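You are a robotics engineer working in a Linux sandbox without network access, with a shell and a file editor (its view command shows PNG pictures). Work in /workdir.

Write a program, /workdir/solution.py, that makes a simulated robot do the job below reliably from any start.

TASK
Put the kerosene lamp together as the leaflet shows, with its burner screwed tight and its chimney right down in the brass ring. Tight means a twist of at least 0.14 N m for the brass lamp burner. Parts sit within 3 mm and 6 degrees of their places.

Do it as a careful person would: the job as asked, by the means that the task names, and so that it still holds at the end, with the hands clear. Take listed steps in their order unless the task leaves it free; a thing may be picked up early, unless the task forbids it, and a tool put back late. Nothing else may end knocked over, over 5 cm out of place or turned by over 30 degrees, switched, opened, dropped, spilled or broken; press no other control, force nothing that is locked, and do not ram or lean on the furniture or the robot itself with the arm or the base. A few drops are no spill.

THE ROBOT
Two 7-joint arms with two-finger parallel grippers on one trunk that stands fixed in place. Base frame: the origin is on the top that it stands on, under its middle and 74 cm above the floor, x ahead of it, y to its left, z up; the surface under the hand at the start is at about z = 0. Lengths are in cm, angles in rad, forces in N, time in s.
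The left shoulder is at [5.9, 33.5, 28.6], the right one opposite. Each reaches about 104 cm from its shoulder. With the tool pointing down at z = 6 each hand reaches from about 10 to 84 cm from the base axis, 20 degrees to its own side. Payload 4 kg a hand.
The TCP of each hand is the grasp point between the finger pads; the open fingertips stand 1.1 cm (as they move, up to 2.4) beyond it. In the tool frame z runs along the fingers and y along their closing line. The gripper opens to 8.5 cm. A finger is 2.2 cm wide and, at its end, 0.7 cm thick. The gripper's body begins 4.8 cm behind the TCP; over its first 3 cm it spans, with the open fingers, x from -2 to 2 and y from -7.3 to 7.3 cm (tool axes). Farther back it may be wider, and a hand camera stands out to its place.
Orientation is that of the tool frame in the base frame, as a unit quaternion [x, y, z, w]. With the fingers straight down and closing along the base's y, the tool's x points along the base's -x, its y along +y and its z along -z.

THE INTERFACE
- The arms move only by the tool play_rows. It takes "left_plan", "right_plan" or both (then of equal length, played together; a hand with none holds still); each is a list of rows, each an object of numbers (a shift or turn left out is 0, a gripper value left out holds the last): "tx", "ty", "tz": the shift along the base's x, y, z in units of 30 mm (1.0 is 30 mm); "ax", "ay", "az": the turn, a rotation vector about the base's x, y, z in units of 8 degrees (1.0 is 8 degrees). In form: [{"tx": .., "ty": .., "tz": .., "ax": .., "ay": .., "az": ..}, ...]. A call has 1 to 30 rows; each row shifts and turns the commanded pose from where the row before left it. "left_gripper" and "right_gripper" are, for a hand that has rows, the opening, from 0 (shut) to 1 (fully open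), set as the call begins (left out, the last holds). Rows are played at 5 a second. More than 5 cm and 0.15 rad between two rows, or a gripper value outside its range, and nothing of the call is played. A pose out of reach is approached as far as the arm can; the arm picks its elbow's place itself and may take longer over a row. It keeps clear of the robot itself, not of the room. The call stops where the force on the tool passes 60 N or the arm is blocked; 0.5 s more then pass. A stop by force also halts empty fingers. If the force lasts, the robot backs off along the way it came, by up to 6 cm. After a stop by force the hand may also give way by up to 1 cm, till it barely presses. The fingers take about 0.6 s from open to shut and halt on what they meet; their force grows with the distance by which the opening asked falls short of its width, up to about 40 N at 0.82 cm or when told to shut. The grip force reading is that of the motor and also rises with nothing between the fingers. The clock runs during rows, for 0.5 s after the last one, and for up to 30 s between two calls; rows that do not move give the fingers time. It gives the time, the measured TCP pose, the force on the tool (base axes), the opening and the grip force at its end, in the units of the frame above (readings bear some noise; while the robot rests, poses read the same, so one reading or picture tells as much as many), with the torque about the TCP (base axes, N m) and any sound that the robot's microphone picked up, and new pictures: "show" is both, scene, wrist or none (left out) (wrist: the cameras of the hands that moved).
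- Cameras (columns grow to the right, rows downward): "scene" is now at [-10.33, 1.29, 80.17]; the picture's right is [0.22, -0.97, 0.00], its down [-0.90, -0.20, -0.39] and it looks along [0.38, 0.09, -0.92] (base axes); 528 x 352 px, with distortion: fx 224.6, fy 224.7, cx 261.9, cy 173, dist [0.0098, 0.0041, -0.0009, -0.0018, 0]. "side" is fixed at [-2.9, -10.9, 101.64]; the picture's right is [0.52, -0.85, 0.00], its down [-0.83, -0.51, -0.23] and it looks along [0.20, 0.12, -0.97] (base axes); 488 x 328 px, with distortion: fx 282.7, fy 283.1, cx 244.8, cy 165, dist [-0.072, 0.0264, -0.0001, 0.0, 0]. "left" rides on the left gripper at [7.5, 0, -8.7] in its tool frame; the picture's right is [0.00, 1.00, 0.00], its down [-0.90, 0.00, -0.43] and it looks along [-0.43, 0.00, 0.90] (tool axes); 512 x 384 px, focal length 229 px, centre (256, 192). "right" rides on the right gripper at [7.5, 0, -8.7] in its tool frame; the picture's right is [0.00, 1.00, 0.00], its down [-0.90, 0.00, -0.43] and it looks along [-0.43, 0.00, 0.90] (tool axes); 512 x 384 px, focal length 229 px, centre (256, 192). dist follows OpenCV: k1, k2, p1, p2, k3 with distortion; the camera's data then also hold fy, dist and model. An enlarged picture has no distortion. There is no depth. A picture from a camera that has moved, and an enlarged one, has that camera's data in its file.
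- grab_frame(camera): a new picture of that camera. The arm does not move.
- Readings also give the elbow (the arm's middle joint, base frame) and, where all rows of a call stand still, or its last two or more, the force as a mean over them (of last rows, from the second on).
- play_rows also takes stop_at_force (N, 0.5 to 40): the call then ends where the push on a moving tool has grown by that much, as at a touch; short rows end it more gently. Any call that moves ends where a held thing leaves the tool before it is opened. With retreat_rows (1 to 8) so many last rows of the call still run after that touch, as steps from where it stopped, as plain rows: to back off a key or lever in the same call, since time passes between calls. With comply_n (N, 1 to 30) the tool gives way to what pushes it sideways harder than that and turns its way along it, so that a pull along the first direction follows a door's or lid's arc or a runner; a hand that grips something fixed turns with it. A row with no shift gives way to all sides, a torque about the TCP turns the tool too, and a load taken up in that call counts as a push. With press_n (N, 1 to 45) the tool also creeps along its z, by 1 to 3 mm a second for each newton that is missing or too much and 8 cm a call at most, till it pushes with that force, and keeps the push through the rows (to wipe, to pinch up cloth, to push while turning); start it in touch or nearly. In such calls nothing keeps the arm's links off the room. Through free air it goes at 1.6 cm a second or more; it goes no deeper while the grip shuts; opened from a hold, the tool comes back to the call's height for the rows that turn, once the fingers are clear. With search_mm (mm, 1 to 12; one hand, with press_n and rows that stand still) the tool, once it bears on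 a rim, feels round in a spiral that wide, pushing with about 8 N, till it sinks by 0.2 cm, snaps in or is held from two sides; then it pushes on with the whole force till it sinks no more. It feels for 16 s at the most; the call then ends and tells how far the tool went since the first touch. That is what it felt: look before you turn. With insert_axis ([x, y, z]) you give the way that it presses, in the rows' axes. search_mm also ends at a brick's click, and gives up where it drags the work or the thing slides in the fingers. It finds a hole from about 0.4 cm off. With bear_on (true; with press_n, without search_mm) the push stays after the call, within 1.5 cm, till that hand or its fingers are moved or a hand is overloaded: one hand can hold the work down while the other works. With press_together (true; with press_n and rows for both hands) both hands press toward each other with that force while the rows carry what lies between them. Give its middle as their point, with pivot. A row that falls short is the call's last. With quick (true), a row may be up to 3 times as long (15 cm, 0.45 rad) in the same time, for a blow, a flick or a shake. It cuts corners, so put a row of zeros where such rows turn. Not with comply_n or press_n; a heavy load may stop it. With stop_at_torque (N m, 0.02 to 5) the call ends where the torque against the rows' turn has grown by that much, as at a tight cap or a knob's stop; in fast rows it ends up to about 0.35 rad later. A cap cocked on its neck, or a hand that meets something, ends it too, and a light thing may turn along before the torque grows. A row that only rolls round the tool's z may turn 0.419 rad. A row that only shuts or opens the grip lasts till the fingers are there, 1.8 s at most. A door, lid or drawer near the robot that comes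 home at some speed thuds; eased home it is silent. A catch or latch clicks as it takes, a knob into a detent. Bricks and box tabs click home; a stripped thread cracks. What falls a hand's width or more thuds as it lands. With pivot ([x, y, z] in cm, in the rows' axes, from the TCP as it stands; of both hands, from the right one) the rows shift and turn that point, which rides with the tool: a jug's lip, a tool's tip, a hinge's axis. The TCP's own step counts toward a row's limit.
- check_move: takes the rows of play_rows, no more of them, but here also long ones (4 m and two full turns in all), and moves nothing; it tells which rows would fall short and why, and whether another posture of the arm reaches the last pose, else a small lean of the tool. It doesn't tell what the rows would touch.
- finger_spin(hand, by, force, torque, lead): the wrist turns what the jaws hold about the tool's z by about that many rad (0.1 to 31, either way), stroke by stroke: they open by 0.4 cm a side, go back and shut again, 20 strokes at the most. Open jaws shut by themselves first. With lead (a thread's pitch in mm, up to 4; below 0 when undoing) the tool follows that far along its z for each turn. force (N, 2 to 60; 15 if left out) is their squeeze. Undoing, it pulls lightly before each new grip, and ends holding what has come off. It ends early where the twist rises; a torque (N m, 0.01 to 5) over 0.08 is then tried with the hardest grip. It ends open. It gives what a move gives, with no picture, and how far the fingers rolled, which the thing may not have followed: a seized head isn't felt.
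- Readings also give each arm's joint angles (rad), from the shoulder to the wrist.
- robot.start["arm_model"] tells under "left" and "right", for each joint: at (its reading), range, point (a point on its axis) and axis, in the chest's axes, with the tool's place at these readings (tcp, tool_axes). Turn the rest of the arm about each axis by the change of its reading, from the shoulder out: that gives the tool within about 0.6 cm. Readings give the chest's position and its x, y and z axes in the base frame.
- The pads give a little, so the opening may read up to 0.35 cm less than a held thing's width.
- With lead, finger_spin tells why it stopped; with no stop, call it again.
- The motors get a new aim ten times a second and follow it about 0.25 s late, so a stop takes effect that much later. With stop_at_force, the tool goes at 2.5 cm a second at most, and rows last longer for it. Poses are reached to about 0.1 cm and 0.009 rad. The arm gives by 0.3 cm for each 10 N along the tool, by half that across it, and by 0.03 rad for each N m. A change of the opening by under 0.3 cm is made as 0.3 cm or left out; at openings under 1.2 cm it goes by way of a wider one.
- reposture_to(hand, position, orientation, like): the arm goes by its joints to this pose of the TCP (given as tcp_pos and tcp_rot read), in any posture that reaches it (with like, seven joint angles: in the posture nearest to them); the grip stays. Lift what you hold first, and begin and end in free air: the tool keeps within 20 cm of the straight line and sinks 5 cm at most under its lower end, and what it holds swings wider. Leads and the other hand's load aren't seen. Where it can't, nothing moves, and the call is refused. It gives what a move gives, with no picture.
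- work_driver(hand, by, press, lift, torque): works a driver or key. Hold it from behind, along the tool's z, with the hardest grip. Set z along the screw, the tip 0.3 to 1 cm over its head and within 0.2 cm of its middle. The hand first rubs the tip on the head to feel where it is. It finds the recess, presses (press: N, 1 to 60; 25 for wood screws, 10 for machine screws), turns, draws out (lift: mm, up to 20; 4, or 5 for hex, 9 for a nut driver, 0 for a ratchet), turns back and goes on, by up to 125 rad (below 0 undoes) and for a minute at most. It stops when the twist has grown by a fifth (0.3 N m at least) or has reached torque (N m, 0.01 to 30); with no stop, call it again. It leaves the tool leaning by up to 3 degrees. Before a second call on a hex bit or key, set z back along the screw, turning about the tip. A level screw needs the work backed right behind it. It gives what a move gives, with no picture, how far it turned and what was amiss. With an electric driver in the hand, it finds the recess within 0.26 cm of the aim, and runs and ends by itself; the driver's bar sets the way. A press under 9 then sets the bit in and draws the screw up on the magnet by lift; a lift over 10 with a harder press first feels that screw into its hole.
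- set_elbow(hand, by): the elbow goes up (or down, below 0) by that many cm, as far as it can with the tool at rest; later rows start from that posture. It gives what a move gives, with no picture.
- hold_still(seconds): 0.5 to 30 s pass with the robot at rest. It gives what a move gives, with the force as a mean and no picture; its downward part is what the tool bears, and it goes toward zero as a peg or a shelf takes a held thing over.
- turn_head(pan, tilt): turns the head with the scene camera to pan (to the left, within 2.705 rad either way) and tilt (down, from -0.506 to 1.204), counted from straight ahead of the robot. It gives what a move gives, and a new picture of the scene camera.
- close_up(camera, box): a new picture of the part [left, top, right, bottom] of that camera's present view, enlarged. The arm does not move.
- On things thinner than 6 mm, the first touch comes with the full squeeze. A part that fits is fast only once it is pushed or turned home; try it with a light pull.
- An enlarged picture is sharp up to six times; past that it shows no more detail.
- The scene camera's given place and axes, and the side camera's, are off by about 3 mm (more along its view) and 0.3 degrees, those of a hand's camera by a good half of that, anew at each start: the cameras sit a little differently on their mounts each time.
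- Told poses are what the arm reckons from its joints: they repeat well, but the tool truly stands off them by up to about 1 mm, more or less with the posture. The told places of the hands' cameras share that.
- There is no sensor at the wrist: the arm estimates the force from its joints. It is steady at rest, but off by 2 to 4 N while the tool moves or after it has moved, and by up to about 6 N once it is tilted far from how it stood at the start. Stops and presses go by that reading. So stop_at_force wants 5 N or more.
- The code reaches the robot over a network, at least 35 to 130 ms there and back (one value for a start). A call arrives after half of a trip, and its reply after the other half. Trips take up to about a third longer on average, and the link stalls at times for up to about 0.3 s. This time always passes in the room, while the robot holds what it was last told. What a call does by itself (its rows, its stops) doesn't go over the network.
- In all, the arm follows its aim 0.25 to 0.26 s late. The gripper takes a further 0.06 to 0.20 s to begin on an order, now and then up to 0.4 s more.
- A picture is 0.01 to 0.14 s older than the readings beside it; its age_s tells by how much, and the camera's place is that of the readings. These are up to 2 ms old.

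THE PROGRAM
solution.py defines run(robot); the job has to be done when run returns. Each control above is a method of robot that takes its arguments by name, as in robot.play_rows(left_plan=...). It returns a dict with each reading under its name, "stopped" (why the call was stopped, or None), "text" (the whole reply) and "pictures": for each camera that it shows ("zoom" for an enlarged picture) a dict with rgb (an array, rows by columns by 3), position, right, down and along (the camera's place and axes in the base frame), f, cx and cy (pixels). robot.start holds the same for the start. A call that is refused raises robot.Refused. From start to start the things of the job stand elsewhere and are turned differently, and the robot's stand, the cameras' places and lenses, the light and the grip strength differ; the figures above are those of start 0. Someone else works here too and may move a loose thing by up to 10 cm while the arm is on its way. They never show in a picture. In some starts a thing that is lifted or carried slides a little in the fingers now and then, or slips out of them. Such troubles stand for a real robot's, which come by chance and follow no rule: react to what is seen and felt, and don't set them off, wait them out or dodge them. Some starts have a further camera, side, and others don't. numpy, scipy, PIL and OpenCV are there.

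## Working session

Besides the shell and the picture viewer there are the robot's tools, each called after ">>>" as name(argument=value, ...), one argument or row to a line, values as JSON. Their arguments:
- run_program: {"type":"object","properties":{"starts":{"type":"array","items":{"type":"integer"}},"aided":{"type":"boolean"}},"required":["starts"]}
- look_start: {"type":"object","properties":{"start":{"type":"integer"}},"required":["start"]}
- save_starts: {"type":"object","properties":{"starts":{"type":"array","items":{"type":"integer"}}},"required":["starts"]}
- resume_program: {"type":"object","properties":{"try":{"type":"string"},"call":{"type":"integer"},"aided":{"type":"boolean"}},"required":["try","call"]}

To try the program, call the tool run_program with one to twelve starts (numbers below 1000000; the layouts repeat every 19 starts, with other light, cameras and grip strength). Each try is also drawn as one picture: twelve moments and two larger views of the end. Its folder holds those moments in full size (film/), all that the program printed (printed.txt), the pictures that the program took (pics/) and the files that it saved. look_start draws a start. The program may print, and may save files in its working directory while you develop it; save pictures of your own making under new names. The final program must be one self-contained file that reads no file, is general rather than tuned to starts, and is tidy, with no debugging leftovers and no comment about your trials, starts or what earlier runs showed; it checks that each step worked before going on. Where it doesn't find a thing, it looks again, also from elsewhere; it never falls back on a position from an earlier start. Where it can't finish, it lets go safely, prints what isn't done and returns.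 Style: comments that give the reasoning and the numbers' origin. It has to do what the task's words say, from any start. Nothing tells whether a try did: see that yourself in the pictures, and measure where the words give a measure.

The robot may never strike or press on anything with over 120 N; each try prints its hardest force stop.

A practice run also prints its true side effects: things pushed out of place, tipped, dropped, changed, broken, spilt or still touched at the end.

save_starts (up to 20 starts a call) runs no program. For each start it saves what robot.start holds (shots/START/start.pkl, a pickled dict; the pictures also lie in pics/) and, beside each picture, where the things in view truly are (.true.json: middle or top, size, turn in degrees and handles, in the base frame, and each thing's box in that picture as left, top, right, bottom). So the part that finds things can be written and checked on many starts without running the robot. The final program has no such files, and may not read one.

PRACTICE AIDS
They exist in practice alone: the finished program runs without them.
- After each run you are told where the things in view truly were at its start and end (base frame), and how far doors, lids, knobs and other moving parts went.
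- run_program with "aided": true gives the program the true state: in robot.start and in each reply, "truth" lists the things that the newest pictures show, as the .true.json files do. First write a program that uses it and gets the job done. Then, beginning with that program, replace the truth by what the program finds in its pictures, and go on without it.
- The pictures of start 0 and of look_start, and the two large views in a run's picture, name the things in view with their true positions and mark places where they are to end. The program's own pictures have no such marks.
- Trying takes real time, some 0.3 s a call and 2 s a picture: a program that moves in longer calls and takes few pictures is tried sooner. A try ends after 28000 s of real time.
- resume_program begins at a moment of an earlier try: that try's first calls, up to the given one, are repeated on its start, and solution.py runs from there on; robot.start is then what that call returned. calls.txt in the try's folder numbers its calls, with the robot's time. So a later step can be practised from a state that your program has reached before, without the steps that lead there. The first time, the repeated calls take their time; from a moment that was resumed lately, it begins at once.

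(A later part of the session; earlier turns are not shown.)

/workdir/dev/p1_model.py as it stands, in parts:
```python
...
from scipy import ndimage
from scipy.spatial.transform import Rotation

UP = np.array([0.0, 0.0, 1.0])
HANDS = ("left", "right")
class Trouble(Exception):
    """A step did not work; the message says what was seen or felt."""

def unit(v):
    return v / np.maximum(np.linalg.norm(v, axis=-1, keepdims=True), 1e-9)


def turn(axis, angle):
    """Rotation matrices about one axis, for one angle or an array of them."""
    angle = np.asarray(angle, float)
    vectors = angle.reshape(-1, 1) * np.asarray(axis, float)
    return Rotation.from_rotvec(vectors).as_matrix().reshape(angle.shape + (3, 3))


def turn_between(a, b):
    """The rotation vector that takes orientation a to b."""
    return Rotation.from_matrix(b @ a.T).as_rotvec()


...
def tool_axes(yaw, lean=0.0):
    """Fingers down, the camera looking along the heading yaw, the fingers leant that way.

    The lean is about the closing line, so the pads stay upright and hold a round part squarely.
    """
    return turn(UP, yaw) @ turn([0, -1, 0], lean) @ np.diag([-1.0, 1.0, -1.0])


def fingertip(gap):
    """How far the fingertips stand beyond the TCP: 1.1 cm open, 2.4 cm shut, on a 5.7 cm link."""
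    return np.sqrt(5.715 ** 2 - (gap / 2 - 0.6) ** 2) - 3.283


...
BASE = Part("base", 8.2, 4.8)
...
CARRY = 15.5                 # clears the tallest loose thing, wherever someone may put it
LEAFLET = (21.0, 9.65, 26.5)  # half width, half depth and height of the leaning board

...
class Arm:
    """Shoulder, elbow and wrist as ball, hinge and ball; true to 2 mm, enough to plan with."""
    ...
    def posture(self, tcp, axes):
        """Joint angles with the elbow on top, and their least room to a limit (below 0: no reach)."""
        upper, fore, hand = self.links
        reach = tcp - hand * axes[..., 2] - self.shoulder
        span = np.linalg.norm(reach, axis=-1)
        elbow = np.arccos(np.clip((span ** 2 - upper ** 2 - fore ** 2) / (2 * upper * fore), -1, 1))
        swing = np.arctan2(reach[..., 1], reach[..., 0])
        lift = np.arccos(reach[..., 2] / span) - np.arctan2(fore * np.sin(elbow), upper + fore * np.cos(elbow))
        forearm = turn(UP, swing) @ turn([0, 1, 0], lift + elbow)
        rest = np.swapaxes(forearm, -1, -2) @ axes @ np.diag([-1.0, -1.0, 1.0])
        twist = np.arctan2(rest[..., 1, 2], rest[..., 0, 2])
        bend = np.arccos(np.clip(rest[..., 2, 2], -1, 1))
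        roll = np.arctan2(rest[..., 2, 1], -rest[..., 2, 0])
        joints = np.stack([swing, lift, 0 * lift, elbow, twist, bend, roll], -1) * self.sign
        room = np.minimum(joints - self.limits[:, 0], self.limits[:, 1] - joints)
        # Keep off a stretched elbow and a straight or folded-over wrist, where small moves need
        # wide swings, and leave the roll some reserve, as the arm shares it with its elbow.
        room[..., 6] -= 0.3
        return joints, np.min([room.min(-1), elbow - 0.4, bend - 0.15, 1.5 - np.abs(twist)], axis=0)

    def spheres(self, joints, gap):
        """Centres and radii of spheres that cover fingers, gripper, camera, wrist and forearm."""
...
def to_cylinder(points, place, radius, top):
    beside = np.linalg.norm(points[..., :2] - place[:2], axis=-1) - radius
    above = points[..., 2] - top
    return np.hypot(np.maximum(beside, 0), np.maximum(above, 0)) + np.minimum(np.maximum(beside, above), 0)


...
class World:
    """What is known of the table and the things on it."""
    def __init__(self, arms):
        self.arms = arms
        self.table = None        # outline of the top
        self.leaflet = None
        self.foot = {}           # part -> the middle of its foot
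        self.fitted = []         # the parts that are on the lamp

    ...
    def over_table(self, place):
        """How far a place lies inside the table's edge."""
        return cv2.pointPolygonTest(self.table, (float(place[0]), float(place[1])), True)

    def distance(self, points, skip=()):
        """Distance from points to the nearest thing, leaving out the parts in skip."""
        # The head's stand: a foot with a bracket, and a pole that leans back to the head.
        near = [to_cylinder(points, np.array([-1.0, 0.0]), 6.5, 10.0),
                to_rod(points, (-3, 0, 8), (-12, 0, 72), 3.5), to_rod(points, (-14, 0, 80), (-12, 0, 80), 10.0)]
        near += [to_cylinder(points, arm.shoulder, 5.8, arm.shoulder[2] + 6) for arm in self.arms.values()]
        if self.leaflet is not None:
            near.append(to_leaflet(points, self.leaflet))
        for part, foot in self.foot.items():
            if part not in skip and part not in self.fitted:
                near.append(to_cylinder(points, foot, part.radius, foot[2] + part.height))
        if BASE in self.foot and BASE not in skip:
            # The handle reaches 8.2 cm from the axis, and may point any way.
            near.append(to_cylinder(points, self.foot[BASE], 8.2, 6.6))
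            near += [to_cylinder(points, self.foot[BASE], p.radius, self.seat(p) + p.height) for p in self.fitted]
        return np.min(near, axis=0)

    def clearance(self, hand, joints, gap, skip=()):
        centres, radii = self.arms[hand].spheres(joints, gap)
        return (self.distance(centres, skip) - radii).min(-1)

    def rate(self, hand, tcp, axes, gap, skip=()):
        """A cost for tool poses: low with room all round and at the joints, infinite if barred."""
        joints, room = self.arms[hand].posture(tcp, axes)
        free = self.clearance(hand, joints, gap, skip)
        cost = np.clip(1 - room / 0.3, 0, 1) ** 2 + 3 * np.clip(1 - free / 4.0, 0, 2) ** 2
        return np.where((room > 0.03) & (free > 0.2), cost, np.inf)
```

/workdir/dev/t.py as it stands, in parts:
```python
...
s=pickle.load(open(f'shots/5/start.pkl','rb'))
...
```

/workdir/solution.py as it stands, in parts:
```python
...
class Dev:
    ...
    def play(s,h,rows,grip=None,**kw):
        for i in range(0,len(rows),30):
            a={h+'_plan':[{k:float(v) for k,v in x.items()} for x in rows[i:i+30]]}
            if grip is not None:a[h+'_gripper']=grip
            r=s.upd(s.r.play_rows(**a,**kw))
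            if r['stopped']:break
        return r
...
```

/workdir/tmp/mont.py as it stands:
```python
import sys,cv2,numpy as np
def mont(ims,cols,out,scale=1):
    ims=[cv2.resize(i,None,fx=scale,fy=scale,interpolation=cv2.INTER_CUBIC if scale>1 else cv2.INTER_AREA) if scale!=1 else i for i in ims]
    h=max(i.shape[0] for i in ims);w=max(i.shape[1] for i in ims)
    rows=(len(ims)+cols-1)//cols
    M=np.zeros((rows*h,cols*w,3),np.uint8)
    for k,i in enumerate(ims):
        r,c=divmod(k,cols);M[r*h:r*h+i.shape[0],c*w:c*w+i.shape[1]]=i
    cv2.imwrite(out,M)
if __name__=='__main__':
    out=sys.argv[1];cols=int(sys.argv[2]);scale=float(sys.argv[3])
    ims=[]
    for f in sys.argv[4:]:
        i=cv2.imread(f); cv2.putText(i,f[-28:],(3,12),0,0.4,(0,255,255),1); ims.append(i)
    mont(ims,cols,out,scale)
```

View /workdir/start0/pics/000_scene.png

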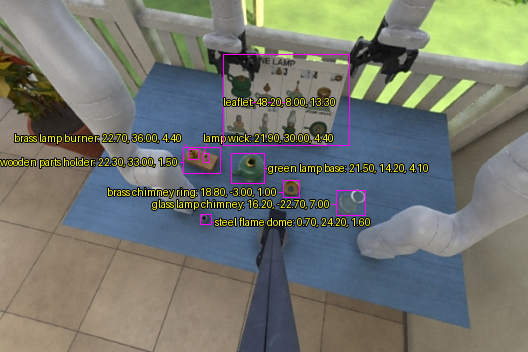

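```bash
cd /workdir; cat dev/t.py; python3 - <<'E'
import json,glob,numpy as np
for i in range(19):
    T={}
    for f in glob.glob(f'shots/{i}/pics/*.true.json'):
        for t in json.load(open(f))['things']: T[t['name']]=t
    print(i,' '.join('%s(%.0f,%.0f%s)'%(k.split()[-1][:4],v['centre'][0],v['centre'][1],',%d'%v['yaw'] if k in('leaflet','green lamp base','wooden parts holder') else '') for k,v in sorted(T.items(),key=lambda kv:kv[0].split()[-1])))
E
ls runs/004_start18/pics | head -120 | tr '\n' ' '
```

```text
import pickle,sys
sys.path.insert(0,'dev')
from base import *
s=pickle.load(open(f'shots/5/start.pkl','rb'))
for h in ('left','right'):
    a=Arm(s,h)
    for p,R in (([35,0,30],tool_R(0)),([35,0,5],tool_R(1,.4))):
        q=ik_seed(a,p,R);print(q,a.fk(q)[0],Rot.from_matrix(a.fk(q)[1]@R.T).magnitude())
C=np.array([-8.5,0,82]);al=np.array([np.cos(.9),0,-np.sin(.9)]);P=C+al*30
a=Arm(s,'right');z=np.array([0,1.,0])
for x in(al,-al):
    R=np.c_[x,np.cross(z,x),z];print(P,ik_seed(a,P,R),ik_seed(a,P+al*8,R))
0 base(22,14,-50) burn(23,36) chim(16,-23) dome(1,24) hold(22,33,-98) leaf(48,8,-86) ring(19,-3) wick(22,30)
1 base(21,2,149) burn(19,28) chim(23,-44) dome(25,-10) leaf(45,6,-94) ring(30,-24) wick(18,22)
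2 base(17,15,147) burn(27,41) chim(26,-23) dome(36,51) hold(28,38,-70) leaf(45,14,-91) ring(19,0) wick(29,35)
3 base(21,-2,7) burn(17,28) chim(18,-18) dome(8,-3) leaf(41,15,-95) ring(41,-14) wick(17,22)
4 base(22,10,38) burn(24,34) chim(29,-25) dome(38,28) hold(23,31,-119) leaf(54,16,-88) ring(20,-12) wick(22,29)
5 base(22,-10,-68) burn(24,30) chim(37,-31) dome(35,3) leaf(51,-2,-94) ring(26,-28) wick(22,24)
6 base(13,12,-111) burn(28,38) chim(22,-28) dome(26,22) leaf(47,12,-91) ring(26,-10) wick(26,32)
7 base(28,25,50) burn(37,46) chim(29,-24) dome(19,12) hold(36,43,-97) leaf(51,10,-102) ring(7,-14) wick(36,40)
8 base(16,-12,137) burn(11,16) chim(34,-44) dome(36,2) leaf(53,-15,-95) ring(34,-26) wick(10,10)
9 base(22,-12,-62) burn(27,31) chim(22,-45) dome(25,6) leaf(44,-13,-92) ring(22,-27) wick(29,26)
10 base(17,-20,2) burn(8,18) chim(32,-34) dome(12,-6) leaf(48,-1,-80) ring(27,-6) wick(8,12)
11 base(25,12,-180) burn(28,55) chim(22,-9) dome(36,65) hold(27,52,-94) leaf(49,31,-89) ring(10,8) wick(27,49)
12 base(17,9,22) burn(22,40) chim(15,-19) dome(31,39) leaf(50,9,-82) ring(20,-6) wick(19,35)
13 base(22,-1,10) burn(28,28) chim(25,-30) dome(36,3) leaf(54,6,-80) ring(9,-23) wick(25,23)
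14 base(20,22,80) burn(29,46) chim(13,-19) dome(30,8) hold(29,44,-105) leaf(51,-1,-76) ring(23,-6) wick(28,41)
15 base(21,-12,-145) burn(22,26) chim(36,-24) dome(24,11) leaf(51,6,-100) ring(22,-25) wick(23,20)
16 base(18,8,141) burn(18,33) chim(20,-40) dome(29,-16) leaf(52,-7,-95) ring(24,-25) wick(19,27)
17 base(40,-25,-28) burn(4,-12) chim(34,-50) dome(25,-17) leaf(50,-3,-54) ring(24,-34) wick(10,-12)
18 base(26,14,-99) burn(13,22) chim(30,-27) dome(31,-10) leaf(51,-3,-98) ring(22,1) wick(13,16)
000_left.json 000_left.png 000_right.json 000_right.png 000_scene.json 000_scene.png 000_side.json 000_side.png 003_scene.json 003_scene.png 007_right.json 007_right.png 008_zoom.json 008_zoom.png 011_right.json 011_right.png 016_scene.json 016_scene.png 017_zoom.json 017_zoom.png 019_scene.json 019_scene.png 020_zoom.json 020_zoom.png 031_right.json 031_right.png 032_zoom.json 032_zoom.png 035_right.json 035_right.png 040_scene.json 040_scene.png 041_zoom.json 041_zoom.png 043_scene.json 043_scene.png 044_zoom.json 044_zoom.png 055_right.json 055_right.png 056_zoom.json 056_zoom.png 059_right.json 059_right.png 071_right.json 071_right.png 072_zoom.json 072_zoom.png 075_right.json 075_right.png 086_right.json 086_right.png 087_zoom.json 087_zoom.png 090_right.json 090_right.png 094_scene.json 094_scene.png 095_zoom.json 095_zoom.png 097_scene.json 097_scene.png 098_zoom.json 098_zoom.png 
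```

```bash
cd /workdir; P=runs/004_start18/pics; python3 tmp/mont.py tmp/a.png 4 0.75 $P/007_right.png $P/008_zoom.png $P/011_right.png $P/017_zoom.png $P/031_right.png $P/032_zoom.png $P/035_right.png $P/041_zoom.png $P/055_right.png $P/056_zoom.png $P/059_right.png $P/072_zoom.png $P/075_right.png $P/087_zoom.png $P/090_right.png $P/095_zoom.png; python3 -c "
import cv2;print(cv2.imread('$P/008_zoom.png').shape,cv2.imread('$P/017_zoom.png').shape)"; cat $P/008_zoom.json
```

```text
(384, 512, 3) (354, 528, 3)
{"position": [14.32, 1.04, 17.01], "right": [-0.0058, 1.0, 0.0019], "down": [0.9023, 0.0044, 0.431], "along": [0.431, 0.0042, -0.9023], "f": 756.6, "cx": 254.3, "cy": 195.3, "age_s": 0.041}
```

View /workdir/tmp/a.png

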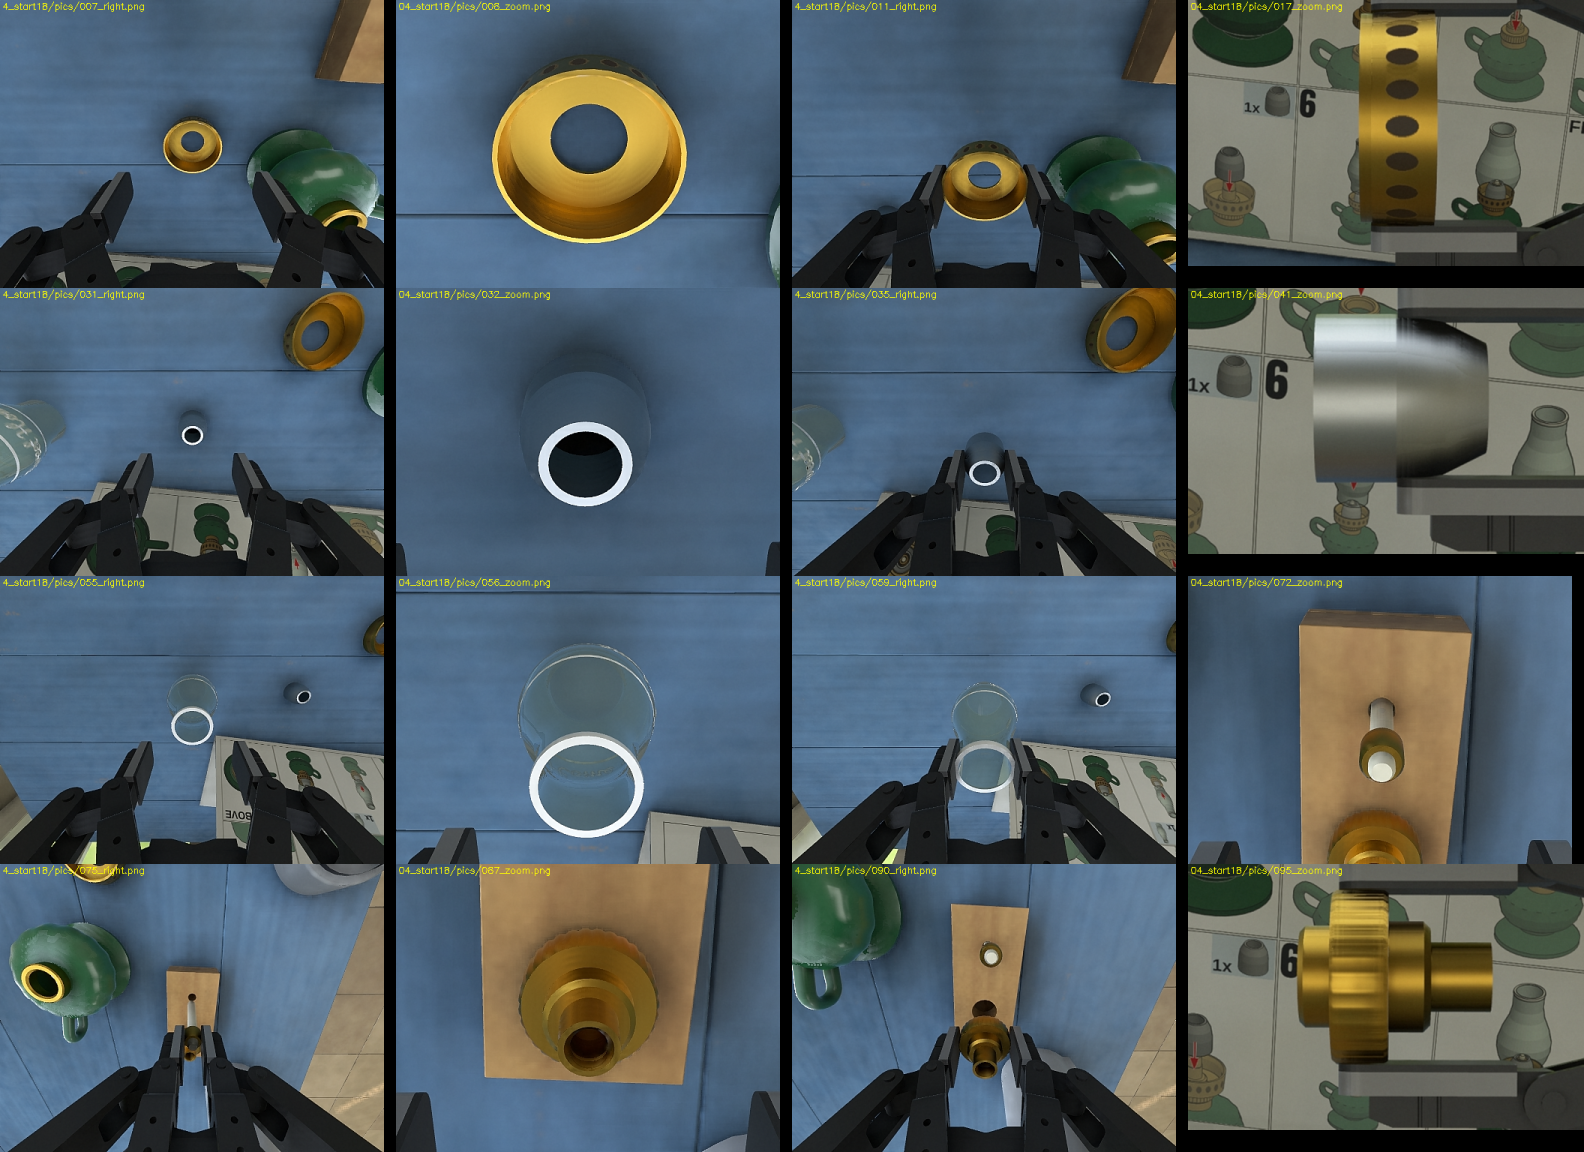

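```bash
cd /workdir; python3 tmp/mont.py tmp/a.png 4 0.8 $(for i in 0 2 4 6 7 8 9 11 12 14 16 17; do echo shots/$i/pics/*_scene.png; done); python3 - <<'E'
import json,glob,numpy as np,pickle
S={}
for i in range(19):
    for f in glob.glob(f'shots/{i}/pics/*.true.json'):
        for t in json.load(open(f))['things']: S.setdefault(t['name'],set()).add((tuple(t['size']),t['centre'][2],t['tilt']))
for k,v in S.items(): print(k,v)
s=pickle.load(open('shots/0/start.pkl','rb'));print(s['arm_model']['left']['range'],s.keys())
E
```

```text
green lamp base {((13.0, 9.6, 8.2), 4.1, 0)}
lamp wick {((1.4, 1.4, 7.6), 4.4, 0)}
brass chimney ring {((5.8, 5.8, 1.9), 1.0, 0)}
steel flame dome {((3.2, 3.2, 3.2), 1.6, 0)}
glass lamp chimney {((6.9, 6.7, 14.0), 7.0, 0)}
brass lamp burner {((3.8, 3.8, 4.1), 4.4, 0)}
leaflet {((42.0, 19.3, 26.5), 13.3, 0)}
wooden parts holder {((12.0, 6.0, 3.0), 1.5, 0)}
[[-3.05433, 3.05433], [-2.19911, 2.19911], [-3.05433, 3.05433], [0.03491, 2.53073], [-3.05433, 3.05433], [-2.04204, 2.04204], [-3.05433, 3.05433]] dict_keys(['stopped', 'text', 'clock', 'left_tcp_pos', 'left_tcp_rot', 'left_force', 'left_torque', 'left_finger_gap', 'left_grasp_force', 'left_joint angles', 'left_elbow', 'right_tcp_pos', 'right_tcp_rot', 'right_force', 'right_torque', 'right_finger_gap', 'right_grasp_force', 'right_joint angles', 'right_elbow', 'chest position', 'chest axes', 'head pan, tilt', 'pictures', 'arm_model'])
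```

View /workdir/tmp/a.png

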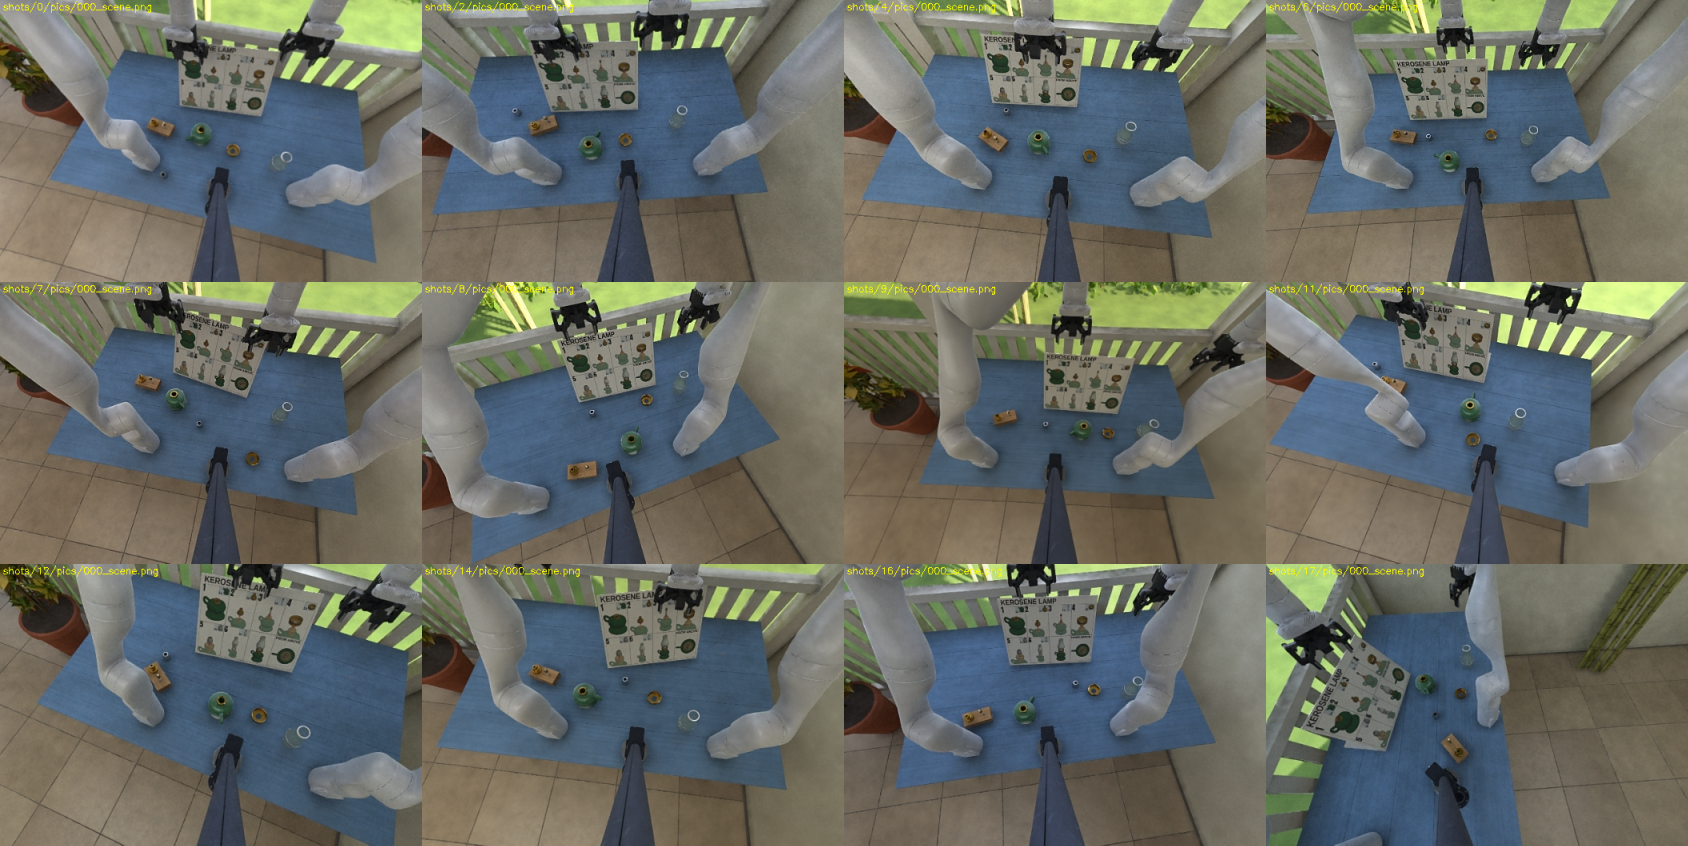

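```bash
cd /workdir; python3 - <<'E'
import pickle,numpy as np
for i in range(19):
    s=pickle.load(open(f'shots/{i}/start.pkl','rb'));c=s['pictures']['scene']
    print(i,c['rgb'].shape,c['f'],c.get('dist'),c.get('model'),s['pictures']['left']['f'],s['pictures']['left']['rgb'].shape,s['pictures']['right']['f'],'dist' in s['pictures']['left'],np.round(s['left_joint angles'],1)[[2,6]],np.round(s['right_joint angles'],1)[[2,6]],s['chest position'],s['head pan, tilt'])
E
```

```text
0 (352, 528, 3) 224.6 [ 0.0098  0.0041 -0.0009 -0.0018  0.    ] radial 229.0 (384, 512, 3) 229.0 False [-0.6  2.7] [-0.8  2.5] [-0.0, -0.01, 28.57] [0.223, 1.169]
1 (352, 528, 3) 268.9 [ 0.0098  0.0041 -0.0009 -0.0018  0.    ] radial 229.0 (384, 512, 3) 229.0 False [-0.1  2.5] [ 0.4 -2.5] [0.02, 0.0, 28.57] [-0.11, 1.037]
2 (352, 528, 3) 231.1 [ 0.0098  0.0041 -0.0009 -0.0018  0.    ] radial 229.0 (384, 512, 3) 229.0 False [-0.7  2.6] [-0.4  2.5] [0.01, -0.01, 28.57] [-0.058, 1.201]
3 (352, 528, 3) 219.7 [ 0.0098  0.0041 -0.0009 -0.0018  0.    ] radial 229.0 (384, 512, 3) 229.0 False [-0.2  2.4] [1.3 2.4] [-0.02, 0.01, 28.58] [0.298, 1.201]
4 (352, 528, 3) 241.6 [ 0.0098  0.0041 -0.0009 -0.0018  0.    ] radial 229.0 (384, 512, 3) 229.0 False [-0.3  2.4] [-1.3  2.4] [0.01, 0.0, 28.58] [0.099, 1.136]
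5 (352, 528, 3) 258.9 [ 0.0098  0.0041 -0.0009 -0.0018  0.    ] radial 229.0 (384, 512, 3) 229.0 False [0.1 2.4] [ 0.4 -2.4] [0.01, 0.02, 28.58] [0.026, 1.101]
6 (352, 528, 3) 206.7 [ 0.0098  0.0041 -0.0009 -0.0018  0.    ] radial 229.0 (384, 512, 3) 229.0 False [-0.4  2.5] [-1.3  2.5] [0.01, -0.0, 28.6] [-0.047, 1.154]
7 (352, 528, 3) 221.7 [ 0.0098  0.0041 -0.0009 -0.0018  0.    ] radial 229.0 (384, 512, 3) 229.0 False [-0.9  2.9] [-0.3  2.4] [-0.0, 0.01, 28.57] [0.187, 1.176]
8 (352, 528, 3) 224.0 [ 0.0098  0.0041 -0.0009 -0.0018  0.    ] radial 229.0 (384, 512, 3) 229.0 False [-0.2  2.3] [ 1.1 -2.5] [0.01, -0.01, 28.58] [-0.356, 1.122]
9 (352, 528, 3) 200.0 [ 0.0098  0.0041 -0.0009 -0.0018  0.    ] radial 229.0 (384, 512, 3) 229.0 False [0.1 2.4] [ 0.3 -2.4] [-0.01, 0.0, 28.59] [0.047, 1.124]
10 (352, 528, 3) 274.6 [ 0.0098  0.0041 -0.0009 -0.0018  0.    ] radial 229.0 (384, 512, 3) 229.0 False [0.1 2.4] [ 1.1 -2.5] [0.02, 0.01, 28.58] [-0.415, 1.121]
11 (352, 528, 3) 233.2 [ 0.0098  0.0041 -0.0009 -0.0018  0.    ] radial 229.0 (384, 512, 3) 229.0 False [1.4 2.6] [-0.2  2.5] [0.01, 0.0, 28.58] [0.241, 1.201]
12 (352, 528, 3) 269.2 [ 0.0098  0.0041 -0.0009 -0.0018  0.    ] radial 229.0 (384, 512, 3) 229.0 False [-0.5  2.5] [-1.   2.5] [0.01, -0.01, 28.59] [0.384, 1.201]
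13 (352, 528, 3) 210.8 [ 0.0098  0.0041 -0.0009 -0.0018  0.    ] radial 229.0 (384, 512, 3) 229.0 False [-0.2  2.3] [ 1.5 -2.3] [0.0, -0.0, 28.59] [-0.091, 1.091]
14 (352, 528, 3) 246.7 [ 0.0098  0.0041 -0.0009 -0.0018  0.    ] radial 229.0 (384, 512, 3) 229.0 False [ 1.  -2.6] [-0.5  2.4] [-0.01, 0.0, 28.57] [0.119, 1.201]
15 (352, 528, 3) 224.1 [ 0.0098  0.0041 -0.0009 -0.0018  0.    ] radial 229.0 (384, 512, 3) 229.0 False [0.  2.2] [ 0.3 -2.4] [0.01, -0.0, 28.6] [-0.099, 1.096]
16 (352, 528, 3) 225.9 [ 0.0098  0.0041 -0.0009 -0.0018  0.    ] radial 229.0 (384, 512, 3) 229.0 False [-0.2  2.4] [ 1.6 -2.3] [0.01, 0.0, 28.58] [-0.131, 1.19]
17 (352, 528, 3) 222.0 [ 0.0098  0.0041 -0.0009 -0.0018  0.    ] radial 229.0 (384, 512, 3) 229.0 False [0.  2.4] [ 0.4 -2.4] [-0.0, 0.01, 28.58] [-0.853, 1.091]
18 (352, 528, 3) 258.0 [ 0.0098  0.0041 -0.0009 -0.0018  0.    ] radial 229.0 (384, 512, 3) 229.0 False [-0.7  2.6] [-0.8  2.5] [0.01, 0.0, 28.59] [-0.133, 1.101]
```

```bash
cd /workdir; python3 - <<'E'
s=open('dev/p1_model.py').read()
s=s.replace('''        # Keep off a stretched elbow and a straight or folded-over wrist, where small moves need
        # wide swings, and leave the roll some reserve, as the arm shares it with its elbow.
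        room[..., 6] -= 0.3
        return joints, np.min([room.min(-1), elbow - 0.4, bend - 0.15, 1.5 - np.abs(twist)], axis=0)
''','''        # Keep off a stretched elbow and a straight or folded-over wrist, where small moves need
        # wide swings. The roll's own limit is left to the caller.
        return joints, np.min([room[..., :6].min(-1), elbow - 0.4, bend - 0.15, 1.5 - np.abs(twist)], axis=0)
''')
s=s.replace('''        joints, room = self.arms[hand].posture(tcp, axes)
        free =''','''        joints, room = self.arms[hand].posture(tcp, axes)
        room = np.minimum(room, MAX_ROLL - np.abs(joints[..., 6]))
        free =''')
s=s.replace('''LEAFLET = (''','''MAX_ROLL = 2.75              # 0.3 short of the wrist's stop: the elbow may be off its top
LEAFLET = (''')
s=s.replace('''def fingertip(gap):''','''def heading(axes):
    """The yaw of a tool, read from its closing line."""
    return np.arctan2(-axes[0, 1], axes[1, 1])


def wrap(angle):
    return (angle + np.pi) % (2 * np.pi) - np.pi


def fingertip(gap):''')
s=s.replace('''        self.leaflet = None
''','''        self.leaflet = None
        self.holder = {}         # burner and wick -> the place of their holes in the holder
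''')
s=s.replace('''        if BASE in self.foot and BASE not in skip:''','''        if not any(part in skip for part in self.holder):
            # The holder is 12 by 6 by 3 cm, so its corners are 4.3 cm from a hole.
            near += [to_cylinder(points, hole, 4.3, 3.0) for hole in self.holder.values()]
        if BASE in self.foot and BASE not in skip:''')
s=s.replace("from scipy.spatial.transform import Rotation","from scipy.spatial.transform import Rotation, Slerp")
open('dev/p1_model.py','w').write(s)
E
cat > dev/p2_body.py <<'E'


# ---------------------------------------------------------------- moving

def eased(leg):
    """Poses along leg(s), s from 0 to 1, that start and end gently and keep to the rows' limits."""
    tcp, axes = leg(np.linspace(0, 1, 21))
    shift = np.linalg.norm(np.diff(tcp, axis=0), axis=1).max() * 20
    angle = Rotation.from_matrix(axes[1:] @ np.swapaxes(axes[:-1], 1, 2)).magnitude().max() * 20
    # Mid-way the easing runs at 1.5 times its mean pace; a row may be 5 cm and 0.15 rad at most.
    s = np.linspace(0, 1, int(np.ceil(1.5 * max(shift / 4.2, angle / 0.135))) + 2)[1:]
    return list(zip(*leg(s * s * (3 - 2 * s))))


def straight(tcp, axes, new_tcp, new_axes):
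    """A leg along a straight line, with the shortest turn."""
    turning = Slerp([0, 1], Rotation.from_matrix([axes, new_axes]))
    return lambda s: (tcp + np.outer(s, new_tcp - tcp), turning(s).as_matrix())


class Body:
    """The robot's controls and its latest readings."""

    def __init__(self, robot, world):
        self.robot, self.world = robot, world
        self.now = dict(robot.start)

    def call(self, control, **arguments):
        reply = getattr(self.robot, control)(**arguments)
        self.now.update(reply)
        return reply

    def pose(self, hand):
        return np.array(self.now[hand + "_tcp_pos"]), Rotation.from_quat(self.now[hand + "_tcp_rot"]).as_matrix()

    def gap(self, hand):
        return self.now[hand + "_finger_gap"]

    def joints(self, hand):
        return np.array(self.now[hand + "_joint angles"])

    def play(self, hand, steps, **options):
        """Play steps of (shift, rotation vector); returns why they were stopped, or None."""
        rows = [dict(zip(("tx", "ty", "tz", "ax", "ay", "az"), map(float, [*shift / 3, *spin / np.radians(8)])))
                for shift, spin in steps]
        for first in range(0, len(rows), 30):
            stopped = self.call("play_rows", **{hand + "_plan": rows[first:first + 30]}, **options)["stopped"]
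            if stopped:
                return stopped
        return None

    def follow(self, hand, poses, **options):
        """Go through the poses from where the tool is read to be, which also takes up its sag."""
        poses = [self.pose(hand)] + poses
        return self.play(hand, [(b[0] - a[0], turn_between(a[1], b[1])) for a, b in zip(poses, poses[1:])], **options)

    def run_leg(self, hand, leg):
        """Follow a leg through free air, and make sure of arriving."""
        poses = eased(leg)
        stopped = self.follow(hand, poses)
        tcp, axes = self.pose(hand)
        short = np.linalg.norm(poses[-1][0] - tcp) + 10 * np.linalg.norm(turn_between(axes, poses[-1][1]))
        if stopped or short > 1.5:
            raise Trouble(f"the {hand} hand stopped on its way: {stopped or 'out of reach'}")

    def move(self, hand, tcp, axes=None):
        """A short straight move."""
        start = self.pose(hand)
        self.run_leg(hand, straight(*start, tcp, start[1] if axes is None else axes))

    def rise(self, hand, height):
        tcp = self.pose(hand)[0]
        if tcp[2] < height - 0.2:
            self.move(hand, np.append(tcp[:2], height))

    def feel(self, hand, shift, pace=0.3):
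        """Shift the tool by pace cm a row until it touches something; tells whether it did."""
        count = int(np.ceil(np.linalg.norm(shift) / pace))
        # The force reading is off by up to 4 N in motion, so 7 N is the least that is sure.
        stopped = self.play(hand, [(shift / count, np.zeros(3))] * count, stop_at_force=7)
        if stopped and "left the tool" in stopped:
            raise Trouble(stopped)
        return bool(stopped)

    def jaws(self, hand, opening):
        """Set the opening in cm, and wait for the fingers."""
        share = float(np.clip(opening / 8.5, 0, 1))
        self.play(hand, [(np.zeros(3), np.zeros(3))] * 4, **{hand + "_gripper": share})

    def elbow_up(self, hand):
        """The arm shares each roll of the tool with its elbow; on top, the elbow is clear of all."""
        if abs(self.joints(hand)[2]) > 0.2:
            self.call("set_elbow", hand=hand, by=40.0)

    def arc(self, hand, tcp, axes, new_tcp, new_axes, bulge):
        """A leg round the shoulder that turns the way the wrist's stop allows."""
        arm = self.world.arms[hand]
        out = np.array([tcp, new_tcp])[:, :2] - arm.shoulder[:2]
        radius, bearing = np.linalg.norm(out, axis=1), np.arctan2(out[:, 1], out[:, 0])
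        swing = bearing[1] - bearing[0]
        roll = (arm.posture(new_tcp, new_axes)[0][6] - self.joints(hand)[6]) * arm.sign[6]
        yaw = heading(axes), heading(new_axes)
        spin = swing - roll + wrap(yaw[1] - yaw[0] - swing + roll)
        leaning = Slerp([0, 1], Rotation.from_matrix([turn(UP, -yaw[0]) @ axes, turn(UP, -yaw[1]) @ new_axes]))

        def leg(s):
            r = np.interp(s, [0, 1], radius) + bulge * np.sin(np.pi * s)
            way = bearing[0] + s * swing
            places = np.c_[arm.shoulder[0] + r * np.cos(way), arm.shoulder[1] + r * np.sin(way),
                           np.interp(s, [0, 1], [tcp[2], new_tcp[2]])]
            return places, turn(UP, yaw[0] + s * spin) @ leaning(s).as_matrix()
        return leg, abs(spin - swing)

    def whole_arm(self, hand, joints):
        """Spheres that cover an arm from its shoulder on."""
        arm = self.world.arms[hand]
        centres, radii = arm.spheres(joints, 8.5)
        upper = arm.shoulder + np.linspace(0, 1, 6)[:, None] * (centres[..., -1:, :] - arm.shoulder)
        return np.concatenate([centres, upper], -2), np.append(radii, [6.0] * 6)

    def between_arms(self, hand, joints, other_joints):
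        """The least distance between this arm, in any of these postures, and the other one."""
        centres, radii = self.whole_arm(hand, joints)
        others, other_radii = self.whole_arm(other(hand), other_joints)
        apart = np.linalg.norm(centres[..., None, :] - others, axis=-1) - radii[:, None] - other_radii
        return apart.min()

    def route(self, hand, tcp, axes, load=None):
        """The lowest and most direct legs to a pose that leave room; load is a part that is held."""
        arm, (start, start_axes) = self.world.arms[hand], self.pose(hand)
        skip, found = (load,) if load else (), []
        for height, bulge in [(h, b) for h in (0, 26, 34, 42, 48) for b in (0, 7, -7, 14, -14)]:
            first, last = [np.append(p[:2], max(p[2], height)) for p in (start, tcp)]
            leg, roll = self.arc(hand, first, start_axes, last, axes, bulge)
            legs = straight(start, start_axes, first, start_axes), leg, straight(last, axes, tcp, axes)
            places, turns = map(np.concatenate, zip(*[way(np.linspace(0, 1, n)) for way, n in zip(legs, (6, 30, 6))]))
            joints, room = arm.posture(places, turns)
            free = self.world.clearance(hand, joints, self.gap(hand), skip)
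            if load:
                hanging = places[:, None] - np.outer(np.linspace(0, load.tips + 2.5, 5), UP)
                free = np.minimum(free, self.world.distance(hanging, skip).min(1) - load.radius + 2.5)
            # Neither end can be changed, so they set what is asked of the way between them.
            lack = min(4.0, free[0], free[-1]) - free.min() + 50 * (min(0.03, room[0]) - min(0.03, room.min()))
            found.append((max(lack, 0.3) + 0.01 * (height + 1.5 * abs(bulge)), free.min(), legs, roll, joints))
            if found[-1][0] <= 0.3:
                break
        _, free, legs, roll, joints = min(found, key=lambda way: way[0])
        if free < -0.5:
            raise Trouble(f"the {hand} hand has no free way")
        return legs, roll, joints

    def travel(self, hand, tcp, axes, load=None):
        """Go to a pose over the things, with the other arm out of the way."""
        legs, roll, joints = self.route(hand, tcp, axes, load)
        self.make_room(hand, joints)
        self.run_legs(hand, legs, roll)

    def run_legs(self, hand, legs, roll):
        up, across, down = legs
        # The elbow takes a quarter of a roll: put it back before it has strayed by 0.6 rad.
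        cuts = np.linspace(0, 1, int(roll / 2.4) + 2)
        pieces = [lambda s, a=a, b=b: across(a + s * (b - a)) for a, b in zip(cuts, cuts[1:])]
        for leg in (up, *pieces, down):
            if leg in pieces or np.ptp(leg(np.array([0.0, 1.0]))[0][:, 2]) > 0.2:
                self.run_leg(hand, leg)
                self.elbow_up(hand)

    def parking(self, hand, bearing, radius=31.0):
        """A pose well over the leaflet, with the wrist at mid-roll and the camera on the outside."""
        place = self.world.arms[hand].shoulder + radius * np.array([np.cos(bearing), np.sin(bearing), 0])
        return np.append(place[:2], 42.0), tool_axes(bearing + np.pi)

    def make_room(self, hand, joints):
        """Swing the other arm aside if this one would come near it in any of these postures."""
        idle = other(hand)
        arm, world = self.world.arms[idle], self.world
        present = self.between_arms(hand, joints, self.joints(idle))
        if present > 6:
            return
        choices = []
        for bearing in np.arange(-1.6, 1.61, 0.2):
            for radius in (27.0, 36.0):
                pose = self.parking(idle, bearing, radius)
                parked = arm.posture(*pose)[0]
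                # Past the table's edge there may be a wall; the camera stands out 10.6 cm.
                if world.over_table(pose[0]) > 8 and world.clearance(idle, parked, 8.5) > 3:
                    apart = self.between_arms(hand, joints, parked)
                    choices.append((min(apart, 14.0) - abs(parked[0] - self.joints(idle)[0]), apart, pose))
        _, apart, pose = max(choices, key=lambda choice: choice[0], default=(0, present, None))
        if apart > present + 1:
            self.run_legs(idle, *self.route(idle, *pose)[:2])
E
python3 - <<'E'
s=open('/workdir/dev/p1_model.py').read()
s=s.replace('''def unit(v):''','''def other(hand):
    return HANDS[1 - HANDS.index(hand)]


def unit(v):''')
open('/workdir/dev/p1_model.py','w').write(s)
E
cat > dev/e6.py <<'E'

def run(robot):
    np.set_printoptions(precision=2,suppress=True,linewidth=200)
    w=World({h:Arm(robot.start,h) for h in HANDS}); b=Body(robot,w)
    w.table=np.array([[-10,-60],[70,-60],[70,70],[-10,70]],'f4')
    oc=b.call
    def call(c,**a):
        r=oc(c,**a); h=a.get('hand') or ('left' if 'left_plan' in a else 'right')
        print(c,h,len(a.get(h+'_plan',[])),r['clock'],r[h+'_tcp_pos'],b.joints(h),r[h+'_elbow'],r['stopped'])
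        if c=='set_elbow': print('   ',[l for l in r['text'].split('\n') if not any(k in l for k in('_tcp','_force:','_torque:','_gap','angles','_elbow:','chest','head pan','clock','_mean'))])
        return r
    b.call=call
    for h in HANDS: b.rise(h,42)
    for h in HANDS: b.run_legs(h,*b.route(h,*b.parking(h,0))[:2])
    b.travel('left',np.array([25,5,30.]),tool_axes(0.3))
    b.travel('left',np.array([25,5,30.]),tool_axes(-2.0,0.2))
    b.travel('right',np.array([25,5,30.]),tool_axes(-2.0,0.2))
    print(robot.check_move(right_plan=[{'tx':30}]))
E
cat > dev/mk.sh <<'E'
#!/bin/bash
cd /workdir/dev; cat "$@" > /workdir/solution.py
E
dev/mk.sh p1_model.py p2_body.py e6.py
```

```text
(no output)
```

>>> run_program(
  starts=[13],
  aided=true,
)

```text
start 13: the program ran to its end; ended at 52 s after 18 calls; force stops 0; side effects: none; picture: runs/011_start13/film.png
truly, at the start (base frame, cm): green lamp base middle [21.9, -0.8, 4.1], turned 10.0 degrees; lamp wick middle [25.1, 22.6, 4.4], turned -123.0 degrees; brass chimney ring middle [9.2, -22.9, 1.0], turned -25.0 degrees; steel flame dome middle [35.8, 2.9, 1.6], turned 113.0 degrees; glass lamp chimney middle [25.1, -29.5, 7.0], turned 11.0 degrees; brass lamp burner middle [28.3, 27.6, 4.4], turned -123.0 degrees; leaflet middle [53.8, 6.1, 13.3], turned -80.0 degrees
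truly, at the end (base frame, cm): green lamp base middle [21.9, -0.8, 4.1], turned 10.0 degrees; lamp wick middle [25.1, 22.6, 4.4], turned -123.0 degrees; brass chimney ring middle [9.2, -22.9, 1.0], turned -25.0 degrees; steel flame dome middle [35.8, 2.9, 1.6], turned 113.0 degrees; glass lamp chimney middle [25.1, -29.5, 7.0], turned 11.0 degrees; brass lamp burner middle [28.3, 27.6, 4.4], turned -123.0 degrees; wooden parts holder middle [26.7, 25.1, 1.5], turned -123.0 degrees; leaflet middle [53.8, 6.1, 13.3], turned -80.0 degrees
[25.56, 5.5, 30.28] [ 0.72  0.1  -0.25  1.77  0.03  1.27  1.78] [9.4, 30.79, 70.5] None
play_rows left 3 30.9 [25.03, 4.98, 29.99] [ 0.83  0.1  -0.16  1.78  0.02  1.26  1.84] [9.21, 30.3, 70.51] None
play_rows left 24 36.3 [25.01, 4.98, 30.01] [ 0.93  0.17 -0.03  1.71 -0.01  1.37 -0.1 ] [10.61, 27.71, 70.09] None
play_rows left 24 41.7 [24.99, 5.04, 30.04] [ 0.93  0.03  0.14  1.87 -0.21  1.18 -1.86] [7.3, 32.19, 70.62] None
play_rows left 16 45.5 [32.48, 38.39, 41.95] [ 0.58 -0.15  0.65  1.61  0.09  1.66 -0.13] [1.3, 36.89, 70.2] None
set_elbow left 0 46.4 [32.49, 38.36, 41.94] [ 0.58 -0.15  0.65  1.61  0.09  1.66 -0.13] [1.3, 36.89, 70.2] None
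    ['left hand out of reach, approached as far as the arm can: row 1']
play_rows right 19 50.8 [24.98, 5.03, 30.04] [ 1.56  0.5   0.74  1.35 -0.26  1.61  0.31] [6.88, -12.52, 65.31] None
set_elbow right 0 51.9 [25.01, 5.08, 30.04] [ 1.49  0.48  0.62  1.34 -0.22  1.6   0.26] [8.2, -13.41, 65.8] None
    ['right hand out of reach, approached as far as the arm can: row 1']
{'stopped': None, 'text': 'right hand would fall short: row 1 (row 1: joint 6 at its end (1 is at the shoulder); short by 62.1 cm and 0.0 rad; no clear posture reaches the last pose from here)', 'right hand would fall short': 'row 1 (row 1: joint 6 at its end (1 is at the shoulder); short by 62.1 cm and 0.0 rad; no clear posture reaches the last pose from here)', 'truth': [{'name': 'green lamp base', 'centre': [21.9, -0.8, 4.1], 'size': [13.0, 9.6, 8.2], 'yaw': 10.0, 'tilt': 0, 'foot_top_z': [0.0, 8.2]}, {'name': 'lamp wick', 'centre': [25.1, 22.6, 4.4], 'size': [1.4, 1.4, 7.6], 'yaw': -123.0, 'tilt': 0, 'foot_top_z': [0.6, 8.2]}, {'name': 'brass chimney ring', 'centre': [9.2, -22.9, 1.0], 'size': [5.8, 5.8, 1.9], 'yaw': -25.0, 'tilt': 0, 'foot_top_z': [0.0, 1.9]}, {'name': 'steel flame dome', 'centre': [35.8, 2.9, 1.6], 'size': [3.2, 3.2, 3.2], 'yaw': 113.0, 'tilt': 0, 'foot_top_z': [0.0, 3.2]}, {'name': 'glass lamp chimney', 'centre': [25.1, -29.5, 7.0], 'size': [6.9, 6.7, 14.0], 'yaw': 11.0, 'tilt': 0, 'foot_top_z': [0.0, 14.0]}, {'name': 'brass lamp burner', 'centre': [28.3, 27.6, 4.4], 'size': [3.8, 3.8, 4.1], 'yaw': -123.0, 'tilt': 0, 'foot_top_z': [2.3, 6.4]}, {'name': 'wooden parts holder', 'centre': [26.7, 25.1, 1.5], 'size': [12.0, 6.0, 3.0], 'yaw': -123.0, 'tilt': 0, 'foot_top_z': [0.0, 3.0]}, {'name': 'leaflet', 'centre': [53.8, 6.1, 13.3], 'size': [42.0, 19.3, 26.5], 'yaw': -80.0, 'tilt': 0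, 'foot_top_z': [0.0, 26.5]}], 'pictures': {}}
```

```bash
cd /workdir; cut -c1-200 runs/011_start13/printed.txt | head -24; cat runs/011_start13/calls.txt | cut -c1-150 | head -30; ls runs/011_start13 runs/011_start13/*/
```

```text
play_rows left 3 1.2 [45.83, -3.23, 42.05] [ 0.67  0.62 -0.2   0.64  0.12  1.89  2.35] [25.4, 18.49, 63.0] None
play_rows right 7 3.1 [40.38, -42.34, 42.02] [ 0.87  0.33  1.61  1.42 -0.33  1.73 -2.45] [16.01, -23.02, 68.2] None
play_rows left 19 7.5 [45.6, 17.71, 41.99] [ 0.43  0.27  0.09  1.19 -0.02  1.69  1.23] [16.4, 28.89, 69.2] None
play_rows left 19 11.9 [37.01, 32.97, 42.03] [ 0.3  -0.02  0.3   1.51  0.    1.64  0.  ] [5.58, 33.69, 70.7] None
set_elbow left 0 12.7 [37.02, 32.96, 42.03] [ 0.3  -0.02  0.3   1.51  0.    1.64  0.  ] [5.58, 33.69, 70.7] None
    ['left hand out of reach, approached as far as the arm can: row 1']
play_rows right 19 17.1 [39.07, -37.49, 41.95] [ 0.99  0.06  1.22  1.48 -0.05  1.65 -1.34] [8.39, -31.0, 70.6] None
set_elbow right 0 18.0 [39.07, -37.49, 41.95] [ 0.99  0.06  1.22  1.48 -0.05  1.65 -1.34] [8.39, -31.0, 70.6] None
    ['right hand out of reach, approached as far as the arm can: row 1']
play_rows right 19 22.3 [37.0, -32.97, 42.01] [ 1.19 -0.09  1.11  1.53  0.07  1.64 -0.08] [5.69, -36.1, 70.6] None
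set_elbow right 0 23.2 [37.0, -32.98, 42.01] [ 1.19 -0.09  1.11  1.53  0.07  1.64 -0.08] [5.71, -36.2, 70.62] None
    ['right hand out of reach, approached as far as the arm can: row 1']
play_rows left 30 29.8 [25.56, 5.5, 30.28] [ 0.72  0.1  -0.25  1.77  0.03  1.27  1.78] [9.4, 30.79, 70.5] None
play_rows left 3 30.9 [25.03, 4.98, 29.99] [ 0.83  0.1  -0.16  1.78  0.02  1.26  1.84] [9.21, 30.3, 70.51] None
play_rows left 24 36.3 [25.01, 4.98, 30.01] [ 0.93  0.17 -0.03  1.71 -0.01  1.37 -0.1 ] [10.61, 27.71, 70.09] None
play_rows left 24 41.7 [24.99, 5.04, 30.04] [ 0.93  0.03  0.14  1.87 -0.21  1.18 -1.86] [7.3, 32.19, 70.62] None
play_rows left 16 45.5 [32.48, 38.39, 41.95] [ 0.58 -0.15  0.65  1.61  0.09  1.66 -0.13] [1.3, 36.89, 70.2] None
set_elbow left 0 46.4 [32.49, 38.36, 41.94] [ 0.58 -0.15  0.65  1.61  0.09  1.66 -0.13] [1.3, 36.89, 70.2] None
    ['left hand out of reach, approached as far as the arm can: row 1']
play_rows right 19 50.8 [24.98, 5.03, 30.04] [ 1.56  0.5   0.74  1.35 -0.26  1.61  0.31] [6.88, -12.52, 65.31] None
set_elbow right 0 51.9 [25.01, 5.08, 30.04] [ 1.49  0.48  0.62  1.34 -0.22  1.6   0.26] [8.2, -13.41, 65.8] None
    ['right hand out of reach, approached as far as the arm can: row 1']
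{'stopped': None, 'text': 'right hand would fall short: row 1 (row 1: joint 6 at its end (1 is at the shoulder); short by 62.1 cm and 0.0 rad; no clear posture reaches the last pose from here)', 'righ
1 1.2 s play_rows
2 3.1 s play_rows
3 7.5 s play_rows
4 11.9 s play_rows
5 12.7 s set_elbow
6 17.1 s play_rows
7 18.0 s set_elbow
8 22.3 s play_rows
9 23.2 s set_elbow
10 29.8 s play_rows
11 30.9 s play_rows
12 36.3 s play_rows
13 41.7 s play_rows
14 45.5 s play_rows
15 46.4 s set_elbow
16 50.8 s play_rows
17 51.9 s set_elbow
18 52.0 s check_move
runs/011_start13:
calls.txt
film
film.png
pics
printed.txt
solution.py

runs/011_start13/film/:
00_0s.png
01_8s.png
02_13s.png
03_13s.png
04_18s.png
05_23s.png
06_30s.png
07_36s.png
08_42s.png
09_42s.png
10_51s.png
11_52s.png

runs/011_start13/pics/:
000_left.json
000_left.png
000_right.json
000_right.png
000_scene.json
000_scene.png
000_side.json
000_side.png
```

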